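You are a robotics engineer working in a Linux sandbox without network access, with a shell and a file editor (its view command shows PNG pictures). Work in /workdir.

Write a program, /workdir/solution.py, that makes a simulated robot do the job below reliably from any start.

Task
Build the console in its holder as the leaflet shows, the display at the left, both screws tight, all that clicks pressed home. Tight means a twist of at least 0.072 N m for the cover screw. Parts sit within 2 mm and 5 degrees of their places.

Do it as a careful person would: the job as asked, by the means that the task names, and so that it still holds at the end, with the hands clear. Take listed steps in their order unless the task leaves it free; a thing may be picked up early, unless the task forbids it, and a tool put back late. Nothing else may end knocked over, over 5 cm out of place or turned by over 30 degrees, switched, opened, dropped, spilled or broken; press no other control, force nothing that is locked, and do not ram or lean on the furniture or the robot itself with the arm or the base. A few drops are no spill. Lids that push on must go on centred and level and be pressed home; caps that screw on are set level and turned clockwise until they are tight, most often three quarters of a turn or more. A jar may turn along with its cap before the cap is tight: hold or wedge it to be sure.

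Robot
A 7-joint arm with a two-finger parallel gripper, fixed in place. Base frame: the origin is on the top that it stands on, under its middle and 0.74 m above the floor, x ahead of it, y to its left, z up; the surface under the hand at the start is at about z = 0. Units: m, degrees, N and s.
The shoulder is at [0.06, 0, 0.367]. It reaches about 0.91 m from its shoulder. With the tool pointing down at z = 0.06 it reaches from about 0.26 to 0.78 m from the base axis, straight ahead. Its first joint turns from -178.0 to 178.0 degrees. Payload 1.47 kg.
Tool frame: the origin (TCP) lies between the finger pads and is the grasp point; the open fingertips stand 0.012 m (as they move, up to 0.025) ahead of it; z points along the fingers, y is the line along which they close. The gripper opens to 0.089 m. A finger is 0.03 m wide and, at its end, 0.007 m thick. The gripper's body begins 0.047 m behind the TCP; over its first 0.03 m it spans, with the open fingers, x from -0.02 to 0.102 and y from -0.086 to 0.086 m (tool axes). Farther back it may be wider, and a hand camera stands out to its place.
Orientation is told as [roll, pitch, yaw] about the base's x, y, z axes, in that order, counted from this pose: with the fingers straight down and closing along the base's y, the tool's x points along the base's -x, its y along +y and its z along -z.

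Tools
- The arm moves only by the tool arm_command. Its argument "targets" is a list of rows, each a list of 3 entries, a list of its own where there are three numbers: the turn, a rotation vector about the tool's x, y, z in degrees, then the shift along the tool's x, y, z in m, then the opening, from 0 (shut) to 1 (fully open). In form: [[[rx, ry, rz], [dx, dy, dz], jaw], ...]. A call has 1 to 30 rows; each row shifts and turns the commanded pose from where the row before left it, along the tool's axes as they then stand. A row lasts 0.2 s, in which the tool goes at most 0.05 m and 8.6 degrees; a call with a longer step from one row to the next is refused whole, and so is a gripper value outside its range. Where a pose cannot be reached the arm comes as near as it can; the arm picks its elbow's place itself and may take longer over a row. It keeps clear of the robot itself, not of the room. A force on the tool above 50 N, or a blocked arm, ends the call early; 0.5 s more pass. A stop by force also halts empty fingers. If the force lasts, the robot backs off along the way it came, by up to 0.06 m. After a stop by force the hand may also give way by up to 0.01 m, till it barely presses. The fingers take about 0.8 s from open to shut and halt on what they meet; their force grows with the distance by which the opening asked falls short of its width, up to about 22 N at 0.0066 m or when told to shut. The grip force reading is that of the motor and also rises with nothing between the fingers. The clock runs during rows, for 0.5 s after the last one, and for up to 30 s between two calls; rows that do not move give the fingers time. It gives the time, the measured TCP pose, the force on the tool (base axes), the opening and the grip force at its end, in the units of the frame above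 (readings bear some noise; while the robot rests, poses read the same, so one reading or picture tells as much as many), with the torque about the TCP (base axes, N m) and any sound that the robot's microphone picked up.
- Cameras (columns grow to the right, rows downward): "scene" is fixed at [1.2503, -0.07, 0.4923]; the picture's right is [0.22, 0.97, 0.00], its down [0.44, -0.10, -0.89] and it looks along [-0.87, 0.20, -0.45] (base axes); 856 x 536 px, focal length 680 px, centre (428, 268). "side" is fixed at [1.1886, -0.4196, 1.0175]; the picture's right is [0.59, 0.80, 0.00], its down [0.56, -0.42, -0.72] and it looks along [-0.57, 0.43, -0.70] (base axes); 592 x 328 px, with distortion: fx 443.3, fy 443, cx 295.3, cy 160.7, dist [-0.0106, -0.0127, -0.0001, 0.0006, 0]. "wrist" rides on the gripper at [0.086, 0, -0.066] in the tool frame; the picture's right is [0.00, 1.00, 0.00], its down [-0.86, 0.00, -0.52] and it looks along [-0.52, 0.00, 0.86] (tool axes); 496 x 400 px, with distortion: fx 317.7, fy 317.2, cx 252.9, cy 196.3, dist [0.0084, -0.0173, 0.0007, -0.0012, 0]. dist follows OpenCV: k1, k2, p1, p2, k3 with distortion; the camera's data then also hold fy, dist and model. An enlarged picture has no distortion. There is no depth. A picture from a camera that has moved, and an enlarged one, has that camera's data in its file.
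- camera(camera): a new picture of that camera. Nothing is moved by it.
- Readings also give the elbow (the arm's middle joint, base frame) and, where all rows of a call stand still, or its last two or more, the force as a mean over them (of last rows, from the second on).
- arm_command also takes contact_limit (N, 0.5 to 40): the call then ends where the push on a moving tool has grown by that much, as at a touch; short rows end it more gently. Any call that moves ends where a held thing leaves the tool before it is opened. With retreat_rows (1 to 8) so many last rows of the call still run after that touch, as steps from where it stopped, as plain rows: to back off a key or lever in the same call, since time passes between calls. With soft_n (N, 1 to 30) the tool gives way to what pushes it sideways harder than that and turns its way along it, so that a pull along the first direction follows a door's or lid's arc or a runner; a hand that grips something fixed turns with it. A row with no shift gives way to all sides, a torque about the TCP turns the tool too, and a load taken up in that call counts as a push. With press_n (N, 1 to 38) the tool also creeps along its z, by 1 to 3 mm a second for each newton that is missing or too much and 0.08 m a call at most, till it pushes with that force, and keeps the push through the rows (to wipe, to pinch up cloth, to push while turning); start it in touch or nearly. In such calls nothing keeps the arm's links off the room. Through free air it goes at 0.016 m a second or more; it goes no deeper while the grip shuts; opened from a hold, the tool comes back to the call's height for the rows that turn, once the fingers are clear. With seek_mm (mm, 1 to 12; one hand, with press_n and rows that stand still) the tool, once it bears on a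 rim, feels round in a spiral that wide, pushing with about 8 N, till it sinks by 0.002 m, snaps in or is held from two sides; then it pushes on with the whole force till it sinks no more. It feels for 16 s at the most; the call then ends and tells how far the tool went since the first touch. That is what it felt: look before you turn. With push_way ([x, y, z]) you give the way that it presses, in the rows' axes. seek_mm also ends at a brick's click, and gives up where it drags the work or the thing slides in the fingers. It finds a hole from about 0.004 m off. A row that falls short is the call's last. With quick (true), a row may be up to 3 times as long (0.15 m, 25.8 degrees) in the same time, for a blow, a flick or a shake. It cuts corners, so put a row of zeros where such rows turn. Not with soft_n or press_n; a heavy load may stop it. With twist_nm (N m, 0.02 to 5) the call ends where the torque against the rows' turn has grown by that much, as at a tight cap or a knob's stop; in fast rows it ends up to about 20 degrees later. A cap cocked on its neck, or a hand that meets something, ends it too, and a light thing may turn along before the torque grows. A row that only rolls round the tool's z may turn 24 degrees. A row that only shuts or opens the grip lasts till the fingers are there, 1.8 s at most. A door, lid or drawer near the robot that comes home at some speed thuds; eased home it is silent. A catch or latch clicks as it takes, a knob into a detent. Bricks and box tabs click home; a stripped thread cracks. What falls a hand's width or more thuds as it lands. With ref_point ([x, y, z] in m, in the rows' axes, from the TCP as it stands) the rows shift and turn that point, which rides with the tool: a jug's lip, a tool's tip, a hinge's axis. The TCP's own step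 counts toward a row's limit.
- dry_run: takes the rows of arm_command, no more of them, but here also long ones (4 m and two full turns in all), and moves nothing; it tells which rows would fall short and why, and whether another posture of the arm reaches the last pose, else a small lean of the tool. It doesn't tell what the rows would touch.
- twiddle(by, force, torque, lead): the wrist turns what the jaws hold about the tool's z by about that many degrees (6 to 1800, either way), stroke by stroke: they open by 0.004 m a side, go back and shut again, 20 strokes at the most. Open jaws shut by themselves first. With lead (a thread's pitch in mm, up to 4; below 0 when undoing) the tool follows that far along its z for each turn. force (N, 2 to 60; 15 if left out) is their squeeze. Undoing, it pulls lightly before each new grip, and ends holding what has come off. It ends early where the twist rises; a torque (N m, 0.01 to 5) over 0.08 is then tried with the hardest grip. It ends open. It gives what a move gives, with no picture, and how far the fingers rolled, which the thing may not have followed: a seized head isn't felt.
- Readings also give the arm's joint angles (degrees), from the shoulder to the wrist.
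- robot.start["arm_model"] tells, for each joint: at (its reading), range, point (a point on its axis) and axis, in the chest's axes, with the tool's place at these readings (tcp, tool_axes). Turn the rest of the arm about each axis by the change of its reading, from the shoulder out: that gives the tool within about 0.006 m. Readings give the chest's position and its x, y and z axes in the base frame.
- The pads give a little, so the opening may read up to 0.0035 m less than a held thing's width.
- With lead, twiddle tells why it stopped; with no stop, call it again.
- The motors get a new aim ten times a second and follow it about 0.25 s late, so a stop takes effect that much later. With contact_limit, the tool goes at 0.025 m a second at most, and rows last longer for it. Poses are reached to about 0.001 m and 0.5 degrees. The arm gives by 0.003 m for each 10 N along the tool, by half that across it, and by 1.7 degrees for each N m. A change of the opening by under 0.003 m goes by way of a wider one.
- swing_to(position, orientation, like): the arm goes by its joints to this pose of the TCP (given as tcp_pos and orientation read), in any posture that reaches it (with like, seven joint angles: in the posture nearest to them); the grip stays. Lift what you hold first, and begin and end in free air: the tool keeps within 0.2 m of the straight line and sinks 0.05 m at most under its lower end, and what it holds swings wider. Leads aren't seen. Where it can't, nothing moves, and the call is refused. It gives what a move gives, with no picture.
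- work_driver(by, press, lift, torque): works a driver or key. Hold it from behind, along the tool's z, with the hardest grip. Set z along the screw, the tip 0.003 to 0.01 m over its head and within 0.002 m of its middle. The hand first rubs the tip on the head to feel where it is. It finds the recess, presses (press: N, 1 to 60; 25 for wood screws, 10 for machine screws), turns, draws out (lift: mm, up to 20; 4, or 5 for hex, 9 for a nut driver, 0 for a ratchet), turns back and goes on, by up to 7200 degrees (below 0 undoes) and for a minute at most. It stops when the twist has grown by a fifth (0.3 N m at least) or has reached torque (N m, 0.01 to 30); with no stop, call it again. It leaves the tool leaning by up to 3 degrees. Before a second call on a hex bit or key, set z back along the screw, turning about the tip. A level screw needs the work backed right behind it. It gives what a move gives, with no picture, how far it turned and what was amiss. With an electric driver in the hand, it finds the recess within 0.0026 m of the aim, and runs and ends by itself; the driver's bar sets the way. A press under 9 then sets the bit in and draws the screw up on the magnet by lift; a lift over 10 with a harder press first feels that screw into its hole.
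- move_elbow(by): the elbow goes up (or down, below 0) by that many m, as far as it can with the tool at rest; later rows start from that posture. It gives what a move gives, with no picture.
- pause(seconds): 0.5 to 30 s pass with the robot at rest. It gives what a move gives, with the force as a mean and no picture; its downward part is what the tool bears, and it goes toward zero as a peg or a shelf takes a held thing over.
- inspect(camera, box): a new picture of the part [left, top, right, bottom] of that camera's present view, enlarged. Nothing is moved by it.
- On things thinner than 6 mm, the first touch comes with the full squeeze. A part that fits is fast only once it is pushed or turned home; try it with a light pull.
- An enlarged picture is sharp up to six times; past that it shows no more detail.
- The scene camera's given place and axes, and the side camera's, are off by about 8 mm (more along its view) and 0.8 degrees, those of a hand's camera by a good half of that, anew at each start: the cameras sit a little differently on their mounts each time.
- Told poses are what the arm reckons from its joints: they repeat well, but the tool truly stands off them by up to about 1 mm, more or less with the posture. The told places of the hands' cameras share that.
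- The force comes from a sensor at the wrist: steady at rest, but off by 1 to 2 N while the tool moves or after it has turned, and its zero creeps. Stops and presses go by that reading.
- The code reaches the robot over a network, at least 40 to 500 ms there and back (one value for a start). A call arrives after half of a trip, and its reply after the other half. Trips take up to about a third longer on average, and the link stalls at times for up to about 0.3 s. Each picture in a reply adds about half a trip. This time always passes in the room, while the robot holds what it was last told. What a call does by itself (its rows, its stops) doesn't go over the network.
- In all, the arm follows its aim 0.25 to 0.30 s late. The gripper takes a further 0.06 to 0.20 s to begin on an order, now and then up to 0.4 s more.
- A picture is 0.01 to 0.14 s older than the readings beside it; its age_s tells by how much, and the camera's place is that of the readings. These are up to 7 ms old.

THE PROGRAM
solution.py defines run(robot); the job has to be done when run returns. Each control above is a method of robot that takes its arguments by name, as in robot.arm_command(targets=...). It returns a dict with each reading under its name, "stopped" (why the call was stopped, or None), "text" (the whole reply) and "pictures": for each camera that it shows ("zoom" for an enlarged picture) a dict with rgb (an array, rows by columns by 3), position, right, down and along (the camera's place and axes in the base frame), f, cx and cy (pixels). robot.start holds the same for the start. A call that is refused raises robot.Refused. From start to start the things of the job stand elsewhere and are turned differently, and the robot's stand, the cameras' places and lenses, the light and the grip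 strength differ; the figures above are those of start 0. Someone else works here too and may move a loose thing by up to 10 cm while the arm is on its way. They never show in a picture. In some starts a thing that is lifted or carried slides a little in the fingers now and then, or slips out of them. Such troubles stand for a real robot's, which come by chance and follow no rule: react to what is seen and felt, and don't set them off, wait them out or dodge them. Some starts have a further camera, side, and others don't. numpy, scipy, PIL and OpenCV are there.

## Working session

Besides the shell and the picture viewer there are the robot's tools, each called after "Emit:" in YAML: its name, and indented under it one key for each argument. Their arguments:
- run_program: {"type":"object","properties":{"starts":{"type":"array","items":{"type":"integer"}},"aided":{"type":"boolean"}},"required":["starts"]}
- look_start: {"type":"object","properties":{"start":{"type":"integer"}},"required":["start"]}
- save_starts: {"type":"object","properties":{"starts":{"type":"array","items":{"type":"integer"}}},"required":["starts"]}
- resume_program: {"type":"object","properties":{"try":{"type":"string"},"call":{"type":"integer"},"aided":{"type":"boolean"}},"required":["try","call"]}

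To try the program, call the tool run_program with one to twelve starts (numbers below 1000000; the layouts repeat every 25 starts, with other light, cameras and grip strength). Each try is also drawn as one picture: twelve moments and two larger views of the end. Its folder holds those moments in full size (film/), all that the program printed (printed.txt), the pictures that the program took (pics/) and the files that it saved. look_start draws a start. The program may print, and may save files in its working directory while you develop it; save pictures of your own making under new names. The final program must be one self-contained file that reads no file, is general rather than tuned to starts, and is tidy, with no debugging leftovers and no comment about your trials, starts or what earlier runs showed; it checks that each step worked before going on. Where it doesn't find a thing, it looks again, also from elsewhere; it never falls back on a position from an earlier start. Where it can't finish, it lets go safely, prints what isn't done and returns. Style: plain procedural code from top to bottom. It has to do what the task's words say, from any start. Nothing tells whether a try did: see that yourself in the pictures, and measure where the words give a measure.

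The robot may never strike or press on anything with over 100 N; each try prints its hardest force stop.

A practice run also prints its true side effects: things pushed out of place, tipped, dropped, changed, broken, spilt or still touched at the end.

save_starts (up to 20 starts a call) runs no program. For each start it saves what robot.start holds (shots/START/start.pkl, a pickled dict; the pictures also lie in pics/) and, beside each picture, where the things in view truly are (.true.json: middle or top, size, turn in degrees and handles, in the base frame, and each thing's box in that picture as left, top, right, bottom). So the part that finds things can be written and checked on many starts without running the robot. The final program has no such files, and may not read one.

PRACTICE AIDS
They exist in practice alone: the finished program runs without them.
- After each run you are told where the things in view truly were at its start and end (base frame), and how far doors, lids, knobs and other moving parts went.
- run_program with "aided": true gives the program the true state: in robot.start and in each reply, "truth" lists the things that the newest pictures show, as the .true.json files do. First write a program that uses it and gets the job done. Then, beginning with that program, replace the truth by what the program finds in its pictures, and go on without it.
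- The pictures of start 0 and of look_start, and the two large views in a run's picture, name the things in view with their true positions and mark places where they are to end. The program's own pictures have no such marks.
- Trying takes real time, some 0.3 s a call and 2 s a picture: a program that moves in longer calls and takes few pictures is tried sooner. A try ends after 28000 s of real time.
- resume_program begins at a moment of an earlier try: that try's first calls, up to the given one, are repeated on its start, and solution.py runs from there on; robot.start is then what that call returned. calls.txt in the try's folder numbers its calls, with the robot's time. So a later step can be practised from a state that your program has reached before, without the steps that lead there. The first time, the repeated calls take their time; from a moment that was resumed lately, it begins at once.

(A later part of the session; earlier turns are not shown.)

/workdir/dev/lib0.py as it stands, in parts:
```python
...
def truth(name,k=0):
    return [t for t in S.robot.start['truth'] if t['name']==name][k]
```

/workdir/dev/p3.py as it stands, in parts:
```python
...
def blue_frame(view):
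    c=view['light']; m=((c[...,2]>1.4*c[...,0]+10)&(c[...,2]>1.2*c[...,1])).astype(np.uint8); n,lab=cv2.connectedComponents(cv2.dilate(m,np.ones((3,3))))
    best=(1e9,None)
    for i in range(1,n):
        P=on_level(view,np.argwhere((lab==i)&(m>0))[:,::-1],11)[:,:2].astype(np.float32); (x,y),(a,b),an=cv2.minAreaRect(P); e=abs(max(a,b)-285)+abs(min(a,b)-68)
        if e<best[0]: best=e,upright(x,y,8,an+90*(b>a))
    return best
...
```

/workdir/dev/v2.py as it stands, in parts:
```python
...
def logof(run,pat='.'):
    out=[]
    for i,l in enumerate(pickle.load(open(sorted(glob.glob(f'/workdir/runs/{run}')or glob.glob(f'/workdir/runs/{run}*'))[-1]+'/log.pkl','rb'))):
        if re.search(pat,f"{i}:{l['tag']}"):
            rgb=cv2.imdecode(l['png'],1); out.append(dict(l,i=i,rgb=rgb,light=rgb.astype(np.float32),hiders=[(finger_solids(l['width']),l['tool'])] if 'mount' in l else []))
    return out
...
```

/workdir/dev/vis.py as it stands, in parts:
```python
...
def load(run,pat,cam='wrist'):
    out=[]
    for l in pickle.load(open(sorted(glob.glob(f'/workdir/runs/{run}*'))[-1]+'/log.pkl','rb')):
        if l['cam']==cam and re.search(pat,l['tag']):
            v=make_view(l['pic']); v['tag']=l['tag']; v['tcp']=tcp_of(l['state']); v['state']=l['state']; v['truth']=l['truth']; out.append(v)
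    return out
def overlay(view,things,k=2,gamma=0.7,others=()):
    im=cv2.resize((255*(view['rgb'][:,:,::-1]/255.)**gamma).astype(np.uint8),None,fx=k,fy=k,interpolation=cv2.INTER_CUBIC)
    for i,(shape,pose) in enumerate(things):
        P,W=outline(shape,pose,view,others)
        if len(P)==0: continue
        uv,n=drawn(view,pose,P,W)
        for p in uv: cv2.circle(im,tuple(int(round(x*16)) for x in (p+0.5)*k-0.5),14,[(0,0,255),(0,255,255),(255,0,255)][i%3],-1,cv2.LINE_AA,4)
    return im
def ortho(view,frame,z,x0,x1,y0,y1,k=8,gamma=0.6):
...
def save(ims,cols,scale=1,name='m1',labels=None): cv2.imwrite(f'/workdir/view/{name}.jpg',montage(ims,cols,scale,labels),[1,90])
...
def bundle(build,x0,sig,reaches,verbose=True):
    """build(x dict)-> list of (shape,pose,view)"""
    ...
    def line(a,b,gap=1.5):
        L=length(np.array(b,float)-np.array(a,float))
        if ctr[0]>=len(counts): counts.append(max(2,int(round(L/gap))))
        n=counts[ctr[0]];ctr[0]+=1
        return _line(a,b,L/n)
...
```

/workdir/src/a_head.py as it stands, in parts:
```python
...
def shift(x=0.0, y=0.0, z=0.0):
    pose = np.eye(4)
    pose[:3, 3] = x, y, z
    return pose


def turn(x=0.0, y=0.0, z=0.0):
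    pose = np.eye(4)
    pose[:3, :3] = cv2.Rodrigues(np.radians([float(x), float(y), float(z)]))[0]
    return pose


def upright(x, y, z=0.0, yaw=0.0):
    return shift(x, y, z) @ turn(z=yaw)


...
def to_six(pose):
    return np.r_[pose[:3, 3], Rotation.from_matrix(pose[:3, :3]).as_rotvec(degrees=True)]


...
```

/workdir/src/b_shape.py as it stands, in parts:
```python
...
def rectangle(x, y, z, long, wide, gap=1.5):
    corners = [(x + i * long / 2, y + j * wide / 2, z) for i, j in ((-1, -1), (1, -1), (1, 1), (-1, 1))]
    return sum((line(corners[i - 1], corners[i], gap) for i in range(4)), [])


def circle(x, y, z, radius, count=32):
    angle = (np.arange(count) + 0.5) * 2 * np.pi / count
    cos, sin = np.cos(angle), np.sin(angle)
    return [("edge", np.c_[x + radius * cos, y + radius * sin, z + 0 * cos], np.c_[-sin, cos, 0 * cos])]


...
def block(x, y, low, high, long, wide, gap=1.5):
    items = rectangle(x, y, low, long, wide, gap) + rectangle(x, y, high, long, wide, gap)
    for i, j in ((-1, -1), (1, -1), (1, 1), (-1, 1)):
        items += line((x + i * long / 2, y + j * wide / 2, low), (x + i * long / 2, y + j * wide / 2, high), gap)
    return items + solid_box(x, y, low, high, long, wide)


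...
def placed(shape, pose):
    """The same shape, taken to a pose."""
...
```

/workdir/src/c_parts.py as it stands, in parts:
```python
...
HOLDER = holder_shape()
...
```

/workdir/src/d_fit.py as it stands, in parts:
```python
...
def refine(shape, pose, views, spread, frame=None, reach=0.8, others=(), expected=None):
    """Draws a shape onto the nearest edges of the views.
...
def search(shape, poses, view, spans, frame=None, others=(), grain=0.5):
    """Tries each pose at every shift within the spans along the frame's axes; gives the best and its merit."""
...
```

View /workdir/view/m1.jpg

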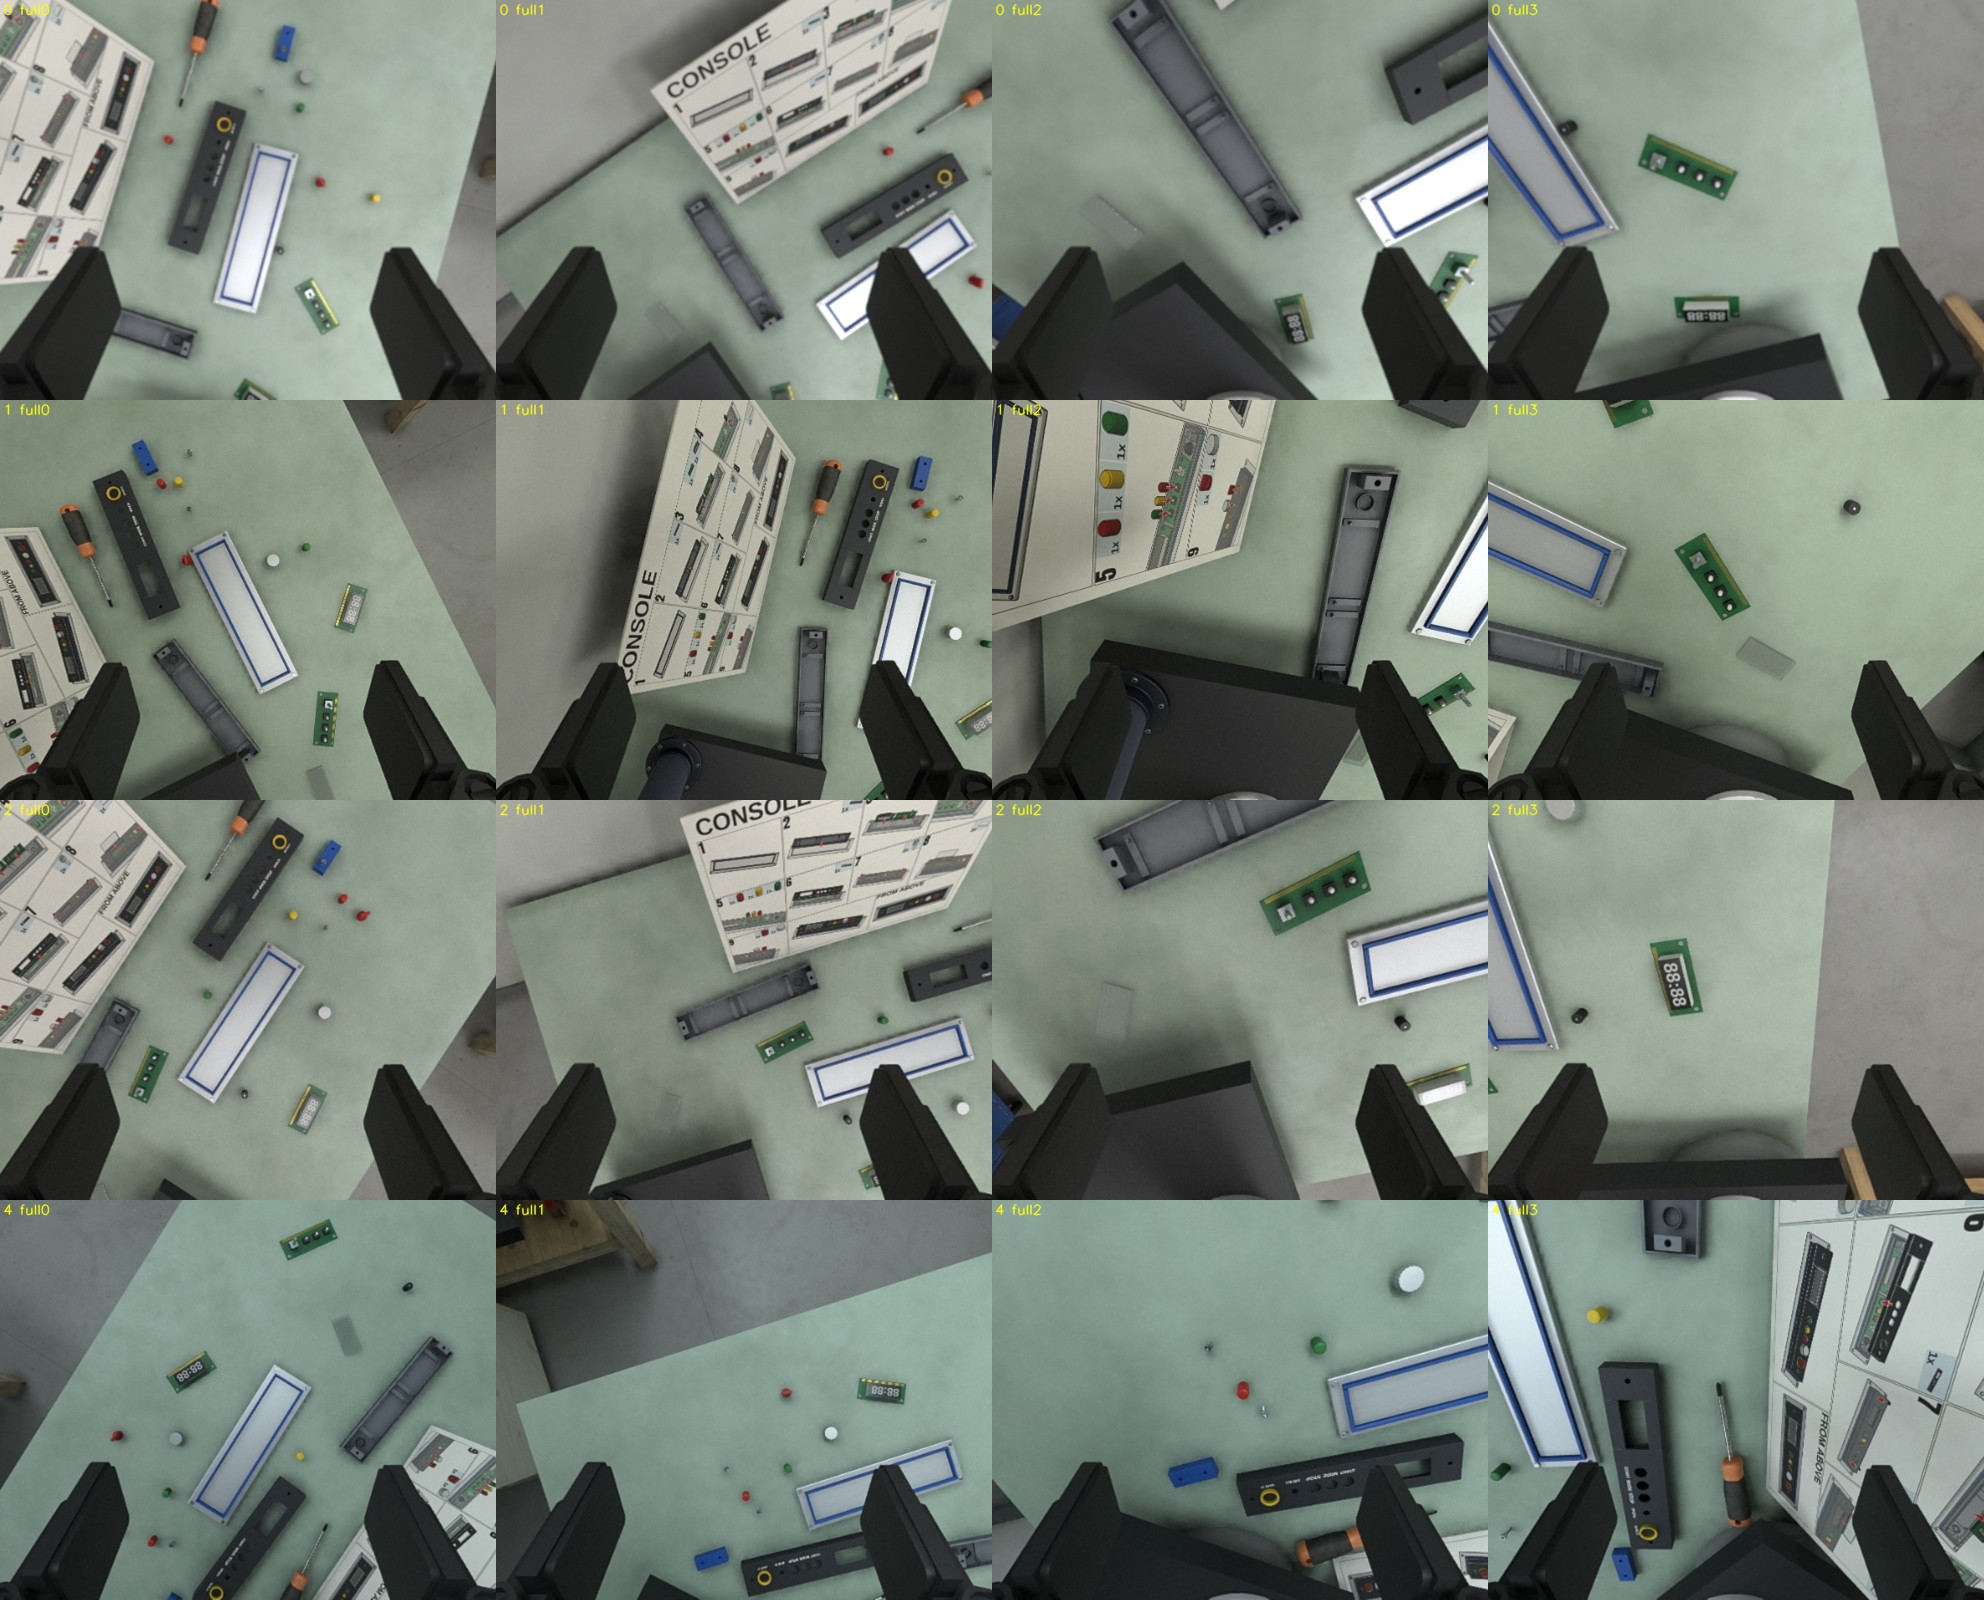

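View /workdir/view/m2.jpg

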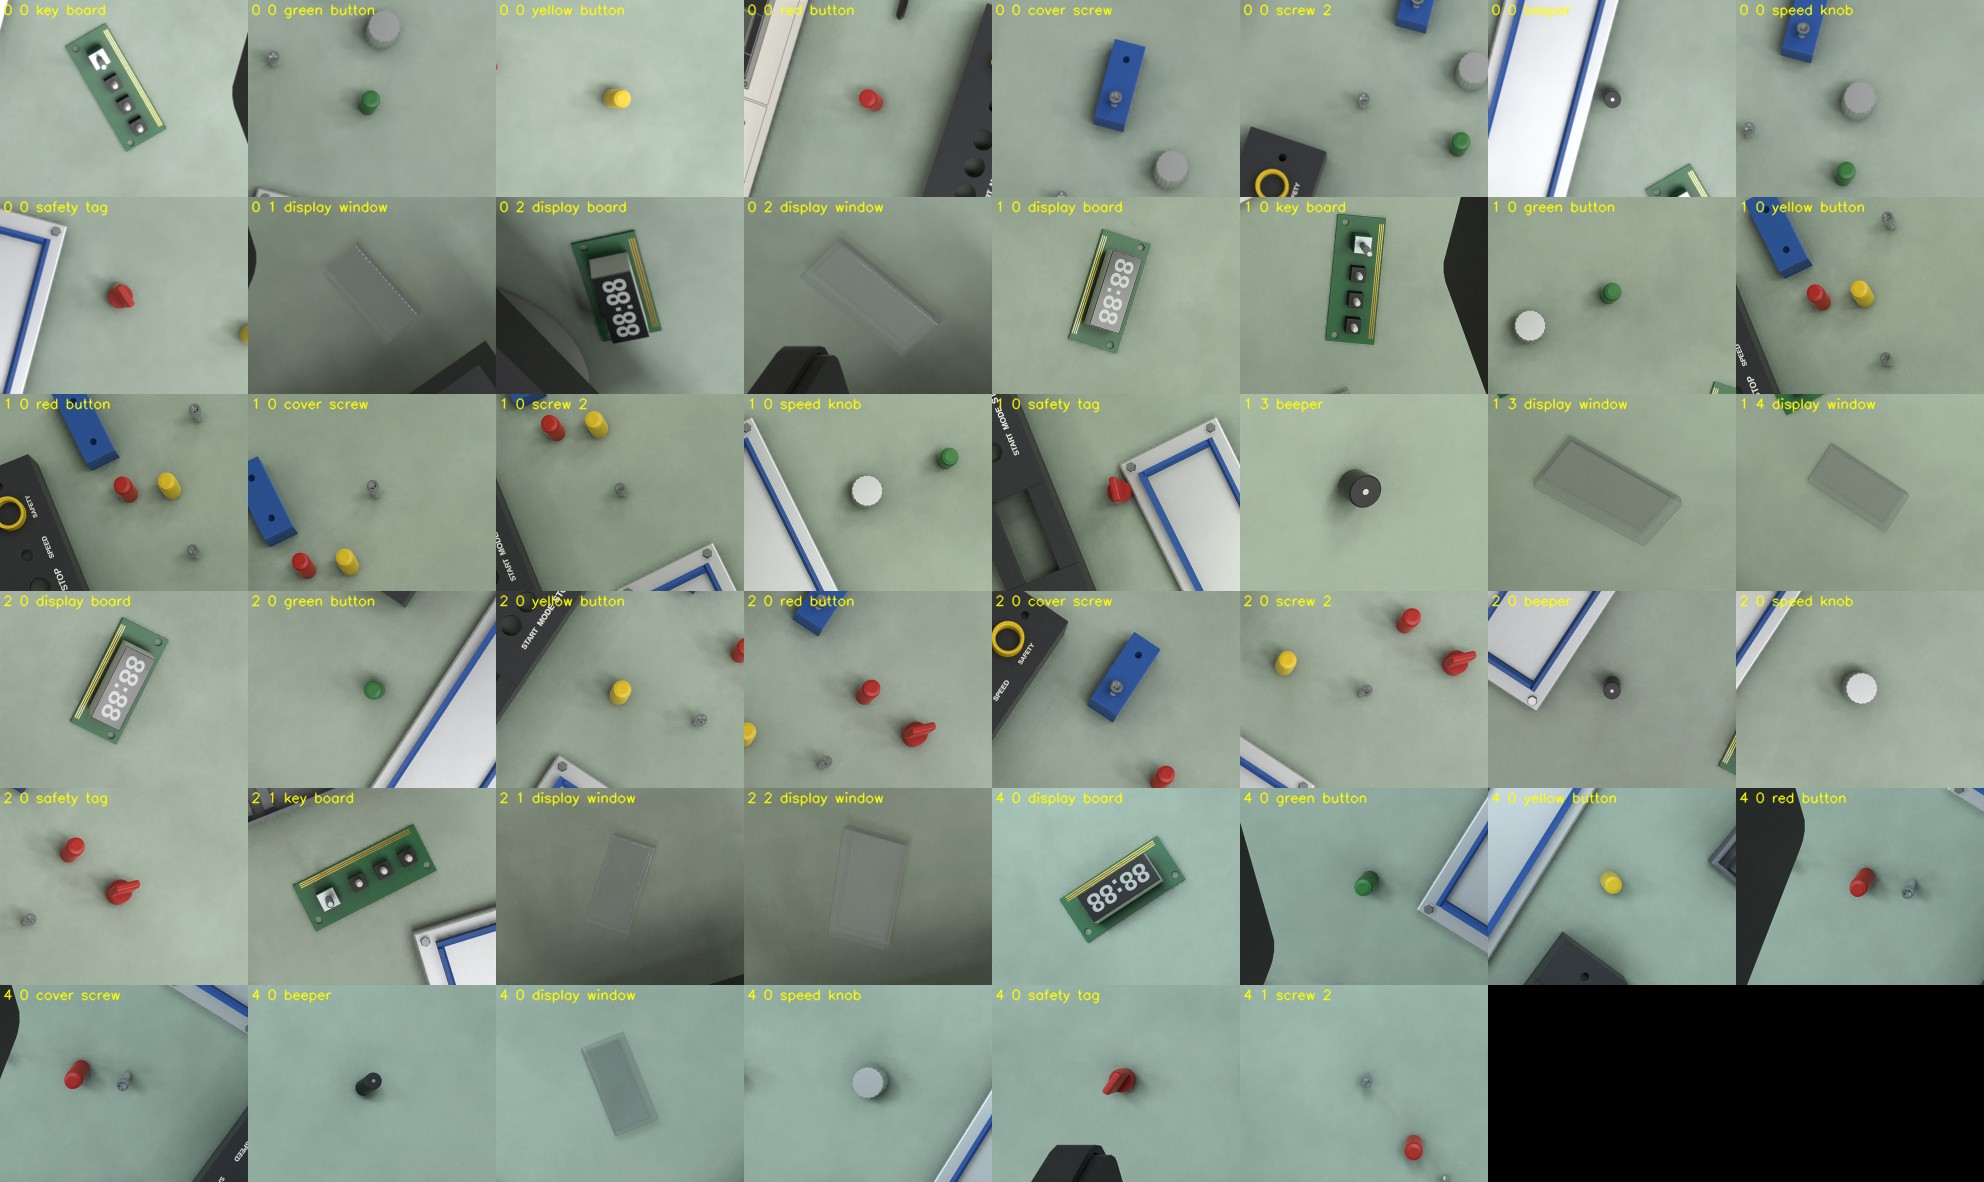

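```bash
cd /workdir; python - <<'E'
import sys; sys.argv=['x']
exec(open('dev/v2.py').read())
ims=[];L=[]
for s,tag,k in ((0,'tile0',2),(0,'tile1',1),(1,'tile0',3),(2,'tile1',1),(2,'tile0',2),(4,'tile0',2),(4,'tile1',1),(2,'tile2',0)):
    v=logof(f'025_start{s}',tag)[k]
    tone=cv2.GaussianBlur(np.log(v['light']+20),(0,0),1.2)
    tone-=cv2.GaussianBlur(tone,(0,0),3)
    g=np.sqrt((cv2.Sobel(tone,-1,1,0,scale=.125)**2+cv2.Sobel(tone,-1,0,1,scale=.125)**2).sum(2)); g=cv2.GaussianBlur(g,(0,0),1); n=np.percentile(g,30); print(n)
    ims+= [v['rgb'][:,:,::-1],cv2.applyColorMap(np.clip(g/n*25,0,255).astype(np.uint8),cv2.COLORMAP_TURBO)]
save(ims,4,1)
E
```

```text
0.0019381894
0.002905268
0.0031423601
0.004282565
0.0031045377
0.0024967713
0.0028698319
0.0036075774
```

View /workdir/view/m1.jpg

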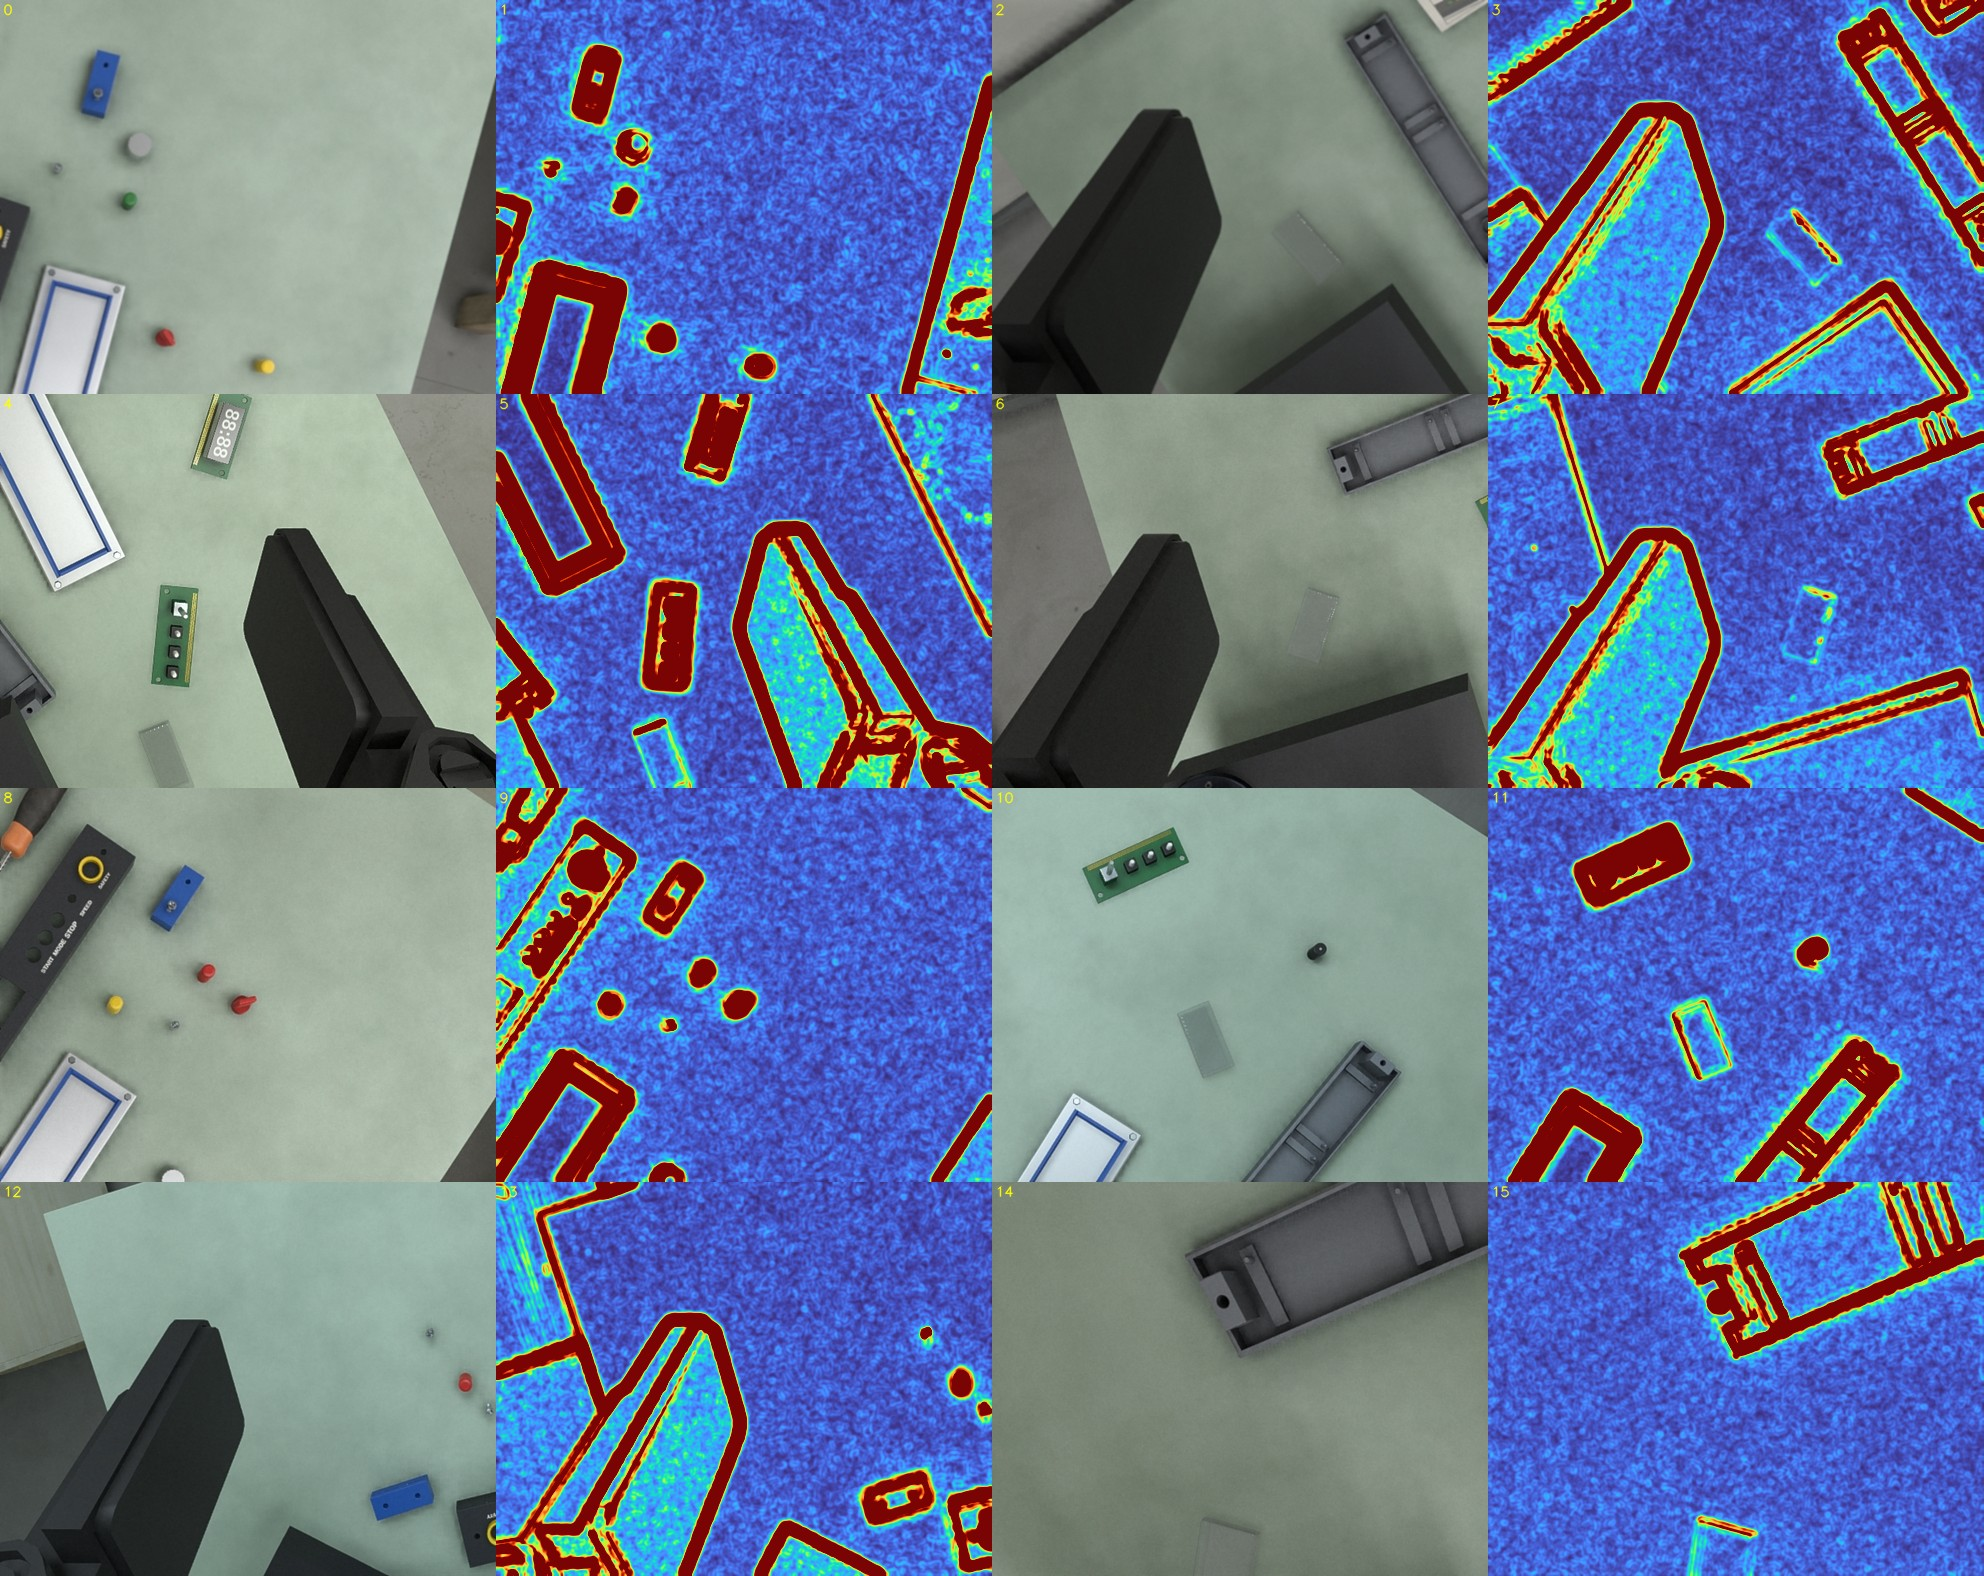

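```bash
cd /workdir; python - <<'E'
import sys; sys.argv=['x']
exec(open('dev/v2.py').read())
exec(open('dev/p3.py').read())
tr=pickle.load(open('runs/025_start2/truth.pkl','rb')); t=tr['console leaflet']; print(t)
L=upright(1000*t['centre'][0],1000*t['centre'][1],0,t['yaw'])@shift(0,-96.5,2)@turn(x=54)
V=logof('025_start2','tile1'); ims=[]
a=[ortho(v,L,0,-230,230,-20,350,2,1) for v in V]; ims+=[a[2]]
v=logof('025_start2','full1')[0]; ims.append(ortho(v,L,0,-230,230,-20,350,2,1))
v=logof('025_start2','zoom0 cover screw')[0]; t=tr['cover screw']
P=upright(748,285,0,0)
def B(d): return block(0,0,0,d['h'],d['l'],d['w'])+circle(d['p'],0,d['h'],d['r'],16)
d=dict(h=14,l=55,w=24,p=13,r=2.7)
T,m=search(B(d),[P@turn(z=a)@shift(13) for a in range(-20,20,2)],v,(6,6,0)); print(m,to_six(T))
d=bundle(lambda d:[(B(d),T@upright(d['x'],d['y'],0,d['a']),v)],dict(d,x=0,y=0,a=0),{'*':3},[3,3,2,1,.7,.5]); ims.append(overlay(v,[(B(d),T@upright(d['x'],d['y'],0,d['a']))],2))
v=logof('025_start2','full0')[0]; e,H=blue_frame(v); H,sh=refine(HOLDER,H,[v],(5,5,.5,.01,.01,2),reach=1.5)
V=logof('025_start2','tile[023]|zoom0 beeper')
def B2(d): return block(0,0,-8,0,d['l'],d['w'],4)+HOLDER
d=bundle(lambda d:[(B2(d),H@upright(d['x'],d['y'],0,d['a']),v) for v in V],dict(l=310,w=88,x=0,y=0,a=0),{'*':3},[4,3,2,1,.7])
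ims.append(ortho(V[-1],H@upright(d['x'],d['y'],0,d['a']),0,-175,175,-60,60,2.6,1))
save(ims,2,.8)
E
```

```text
{'name': 'console leaflet', 'centre': [0.398, 0.592, 0.133], 'size': [0.42, 0.193, 0.265], 'yaw': 0.0, 'tilt': 0, 'foot_top_z': [0.0, 0.265]}
0.4977928698062897 [762.89 285.76   0.     0.     0.     0.  ]
rms 0.112 inl 0.81 h=13.88(±0.2) l=55.62(±0.2) w=23.65 p=12.87(±0.2) r=3.77 x=0.27 y=-0.28 a=-0.15
rms 0.300 inl 0.77 l=307.56 w=82.41 x=-0.05 y=-0.01 a=0.06
```

View /workdir/view/m1.jpg

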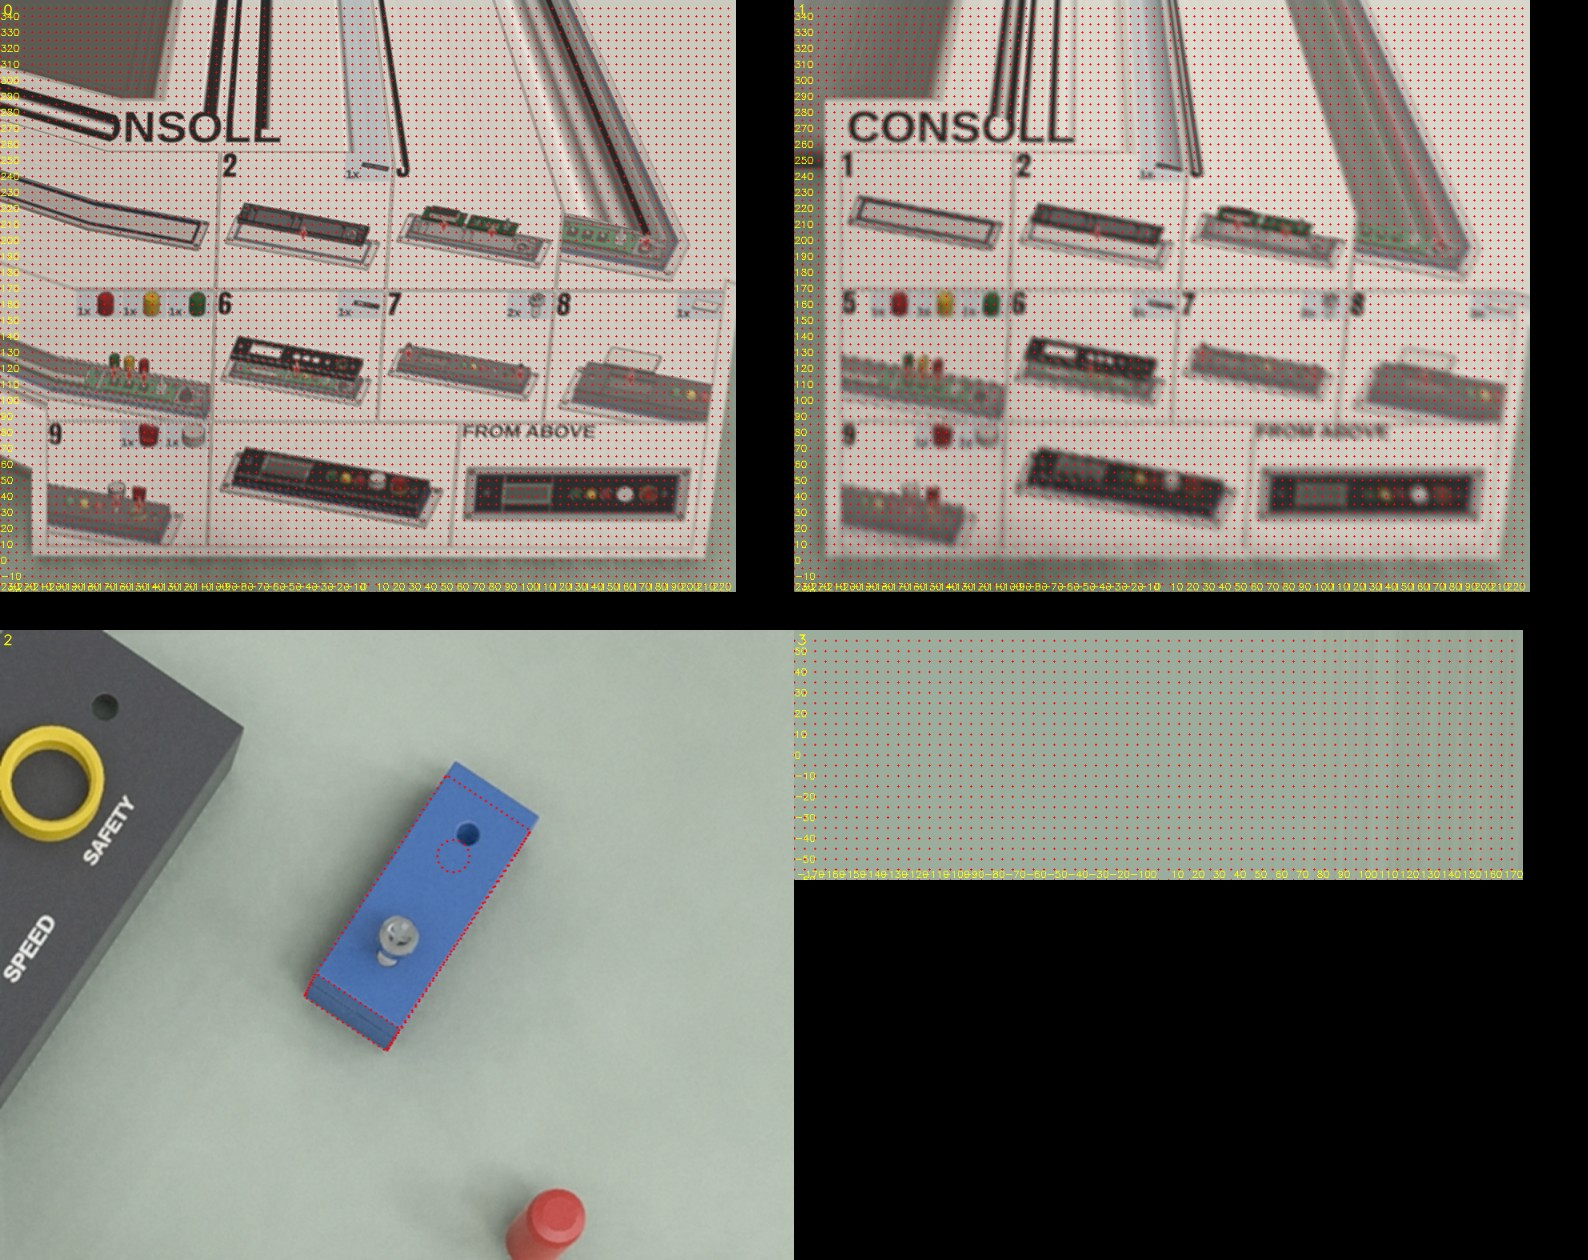

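```bash
cd /workdir; python - <<'E'
import sys; sys.argv=['x']
exec(open('dev/v2.py').read())
def S(d):
    it=rectangle(0,d['h']/2,0,420,d['h'],5)
    for y in('y0','y1','y2','y3'): it+=line((-200,d[y],0),(200,d[y],0),5)
    it+=line((-d['c'],10,0),(-d['c'],245,0),5)+line((0,90,0),(0,245,0),5)+line((d['c'],90,0),(d['c'],245,0),5)+line((d['e'],10,0),(d['e'],85,0),5)
    return placed(it,turn(x=d['t']))
obs=[]
for s,pat in((2,'tile[01]'),(1,'tile[01]')):
    t=pickle.load(open(f'runs/025_start{s}/truth.pkl','rb'))['console leaflet']; L=upright(1000*t['centre'][0],1000*t['centre'][1],0,t['yaw'])@shift(0,-96.5,2)
    V=logof(f'025_start{s}',pat)
    d=bundle(lambda d:[(S(d),L@upright(d['x'],d['y'],0,d['a']),v) for v in V],dict(h=297,y0=10,y1=87,y2=167,y3=247,c=100,e=50,t=62,x=0,y=0,a=0),{'*':3},[8,6,4,3,2,2])
    obs.append(overlay(logof(f'025_start{s}','full1')[0],[(S(d),L@upright(d['x'],d['y'],0,d['a']))],2))
save(obs,2,.9)
E
```

```text
rms 0.454 inl 0.68 h=292.00 y0=6.42 y1=85.70 y2=167.76 y3=238.84 c=100.44 e=50.75 t=61.12 x=0.21 y=1.41 a=-0.11
rms 0.660 inl 0.59 h=289.94 y0=5.06 y1=84.89 y2=167.46 y3=234.08 c=102.11 e=49.91 t=60.53 x=3.27 y=1.27 a=0.36
```

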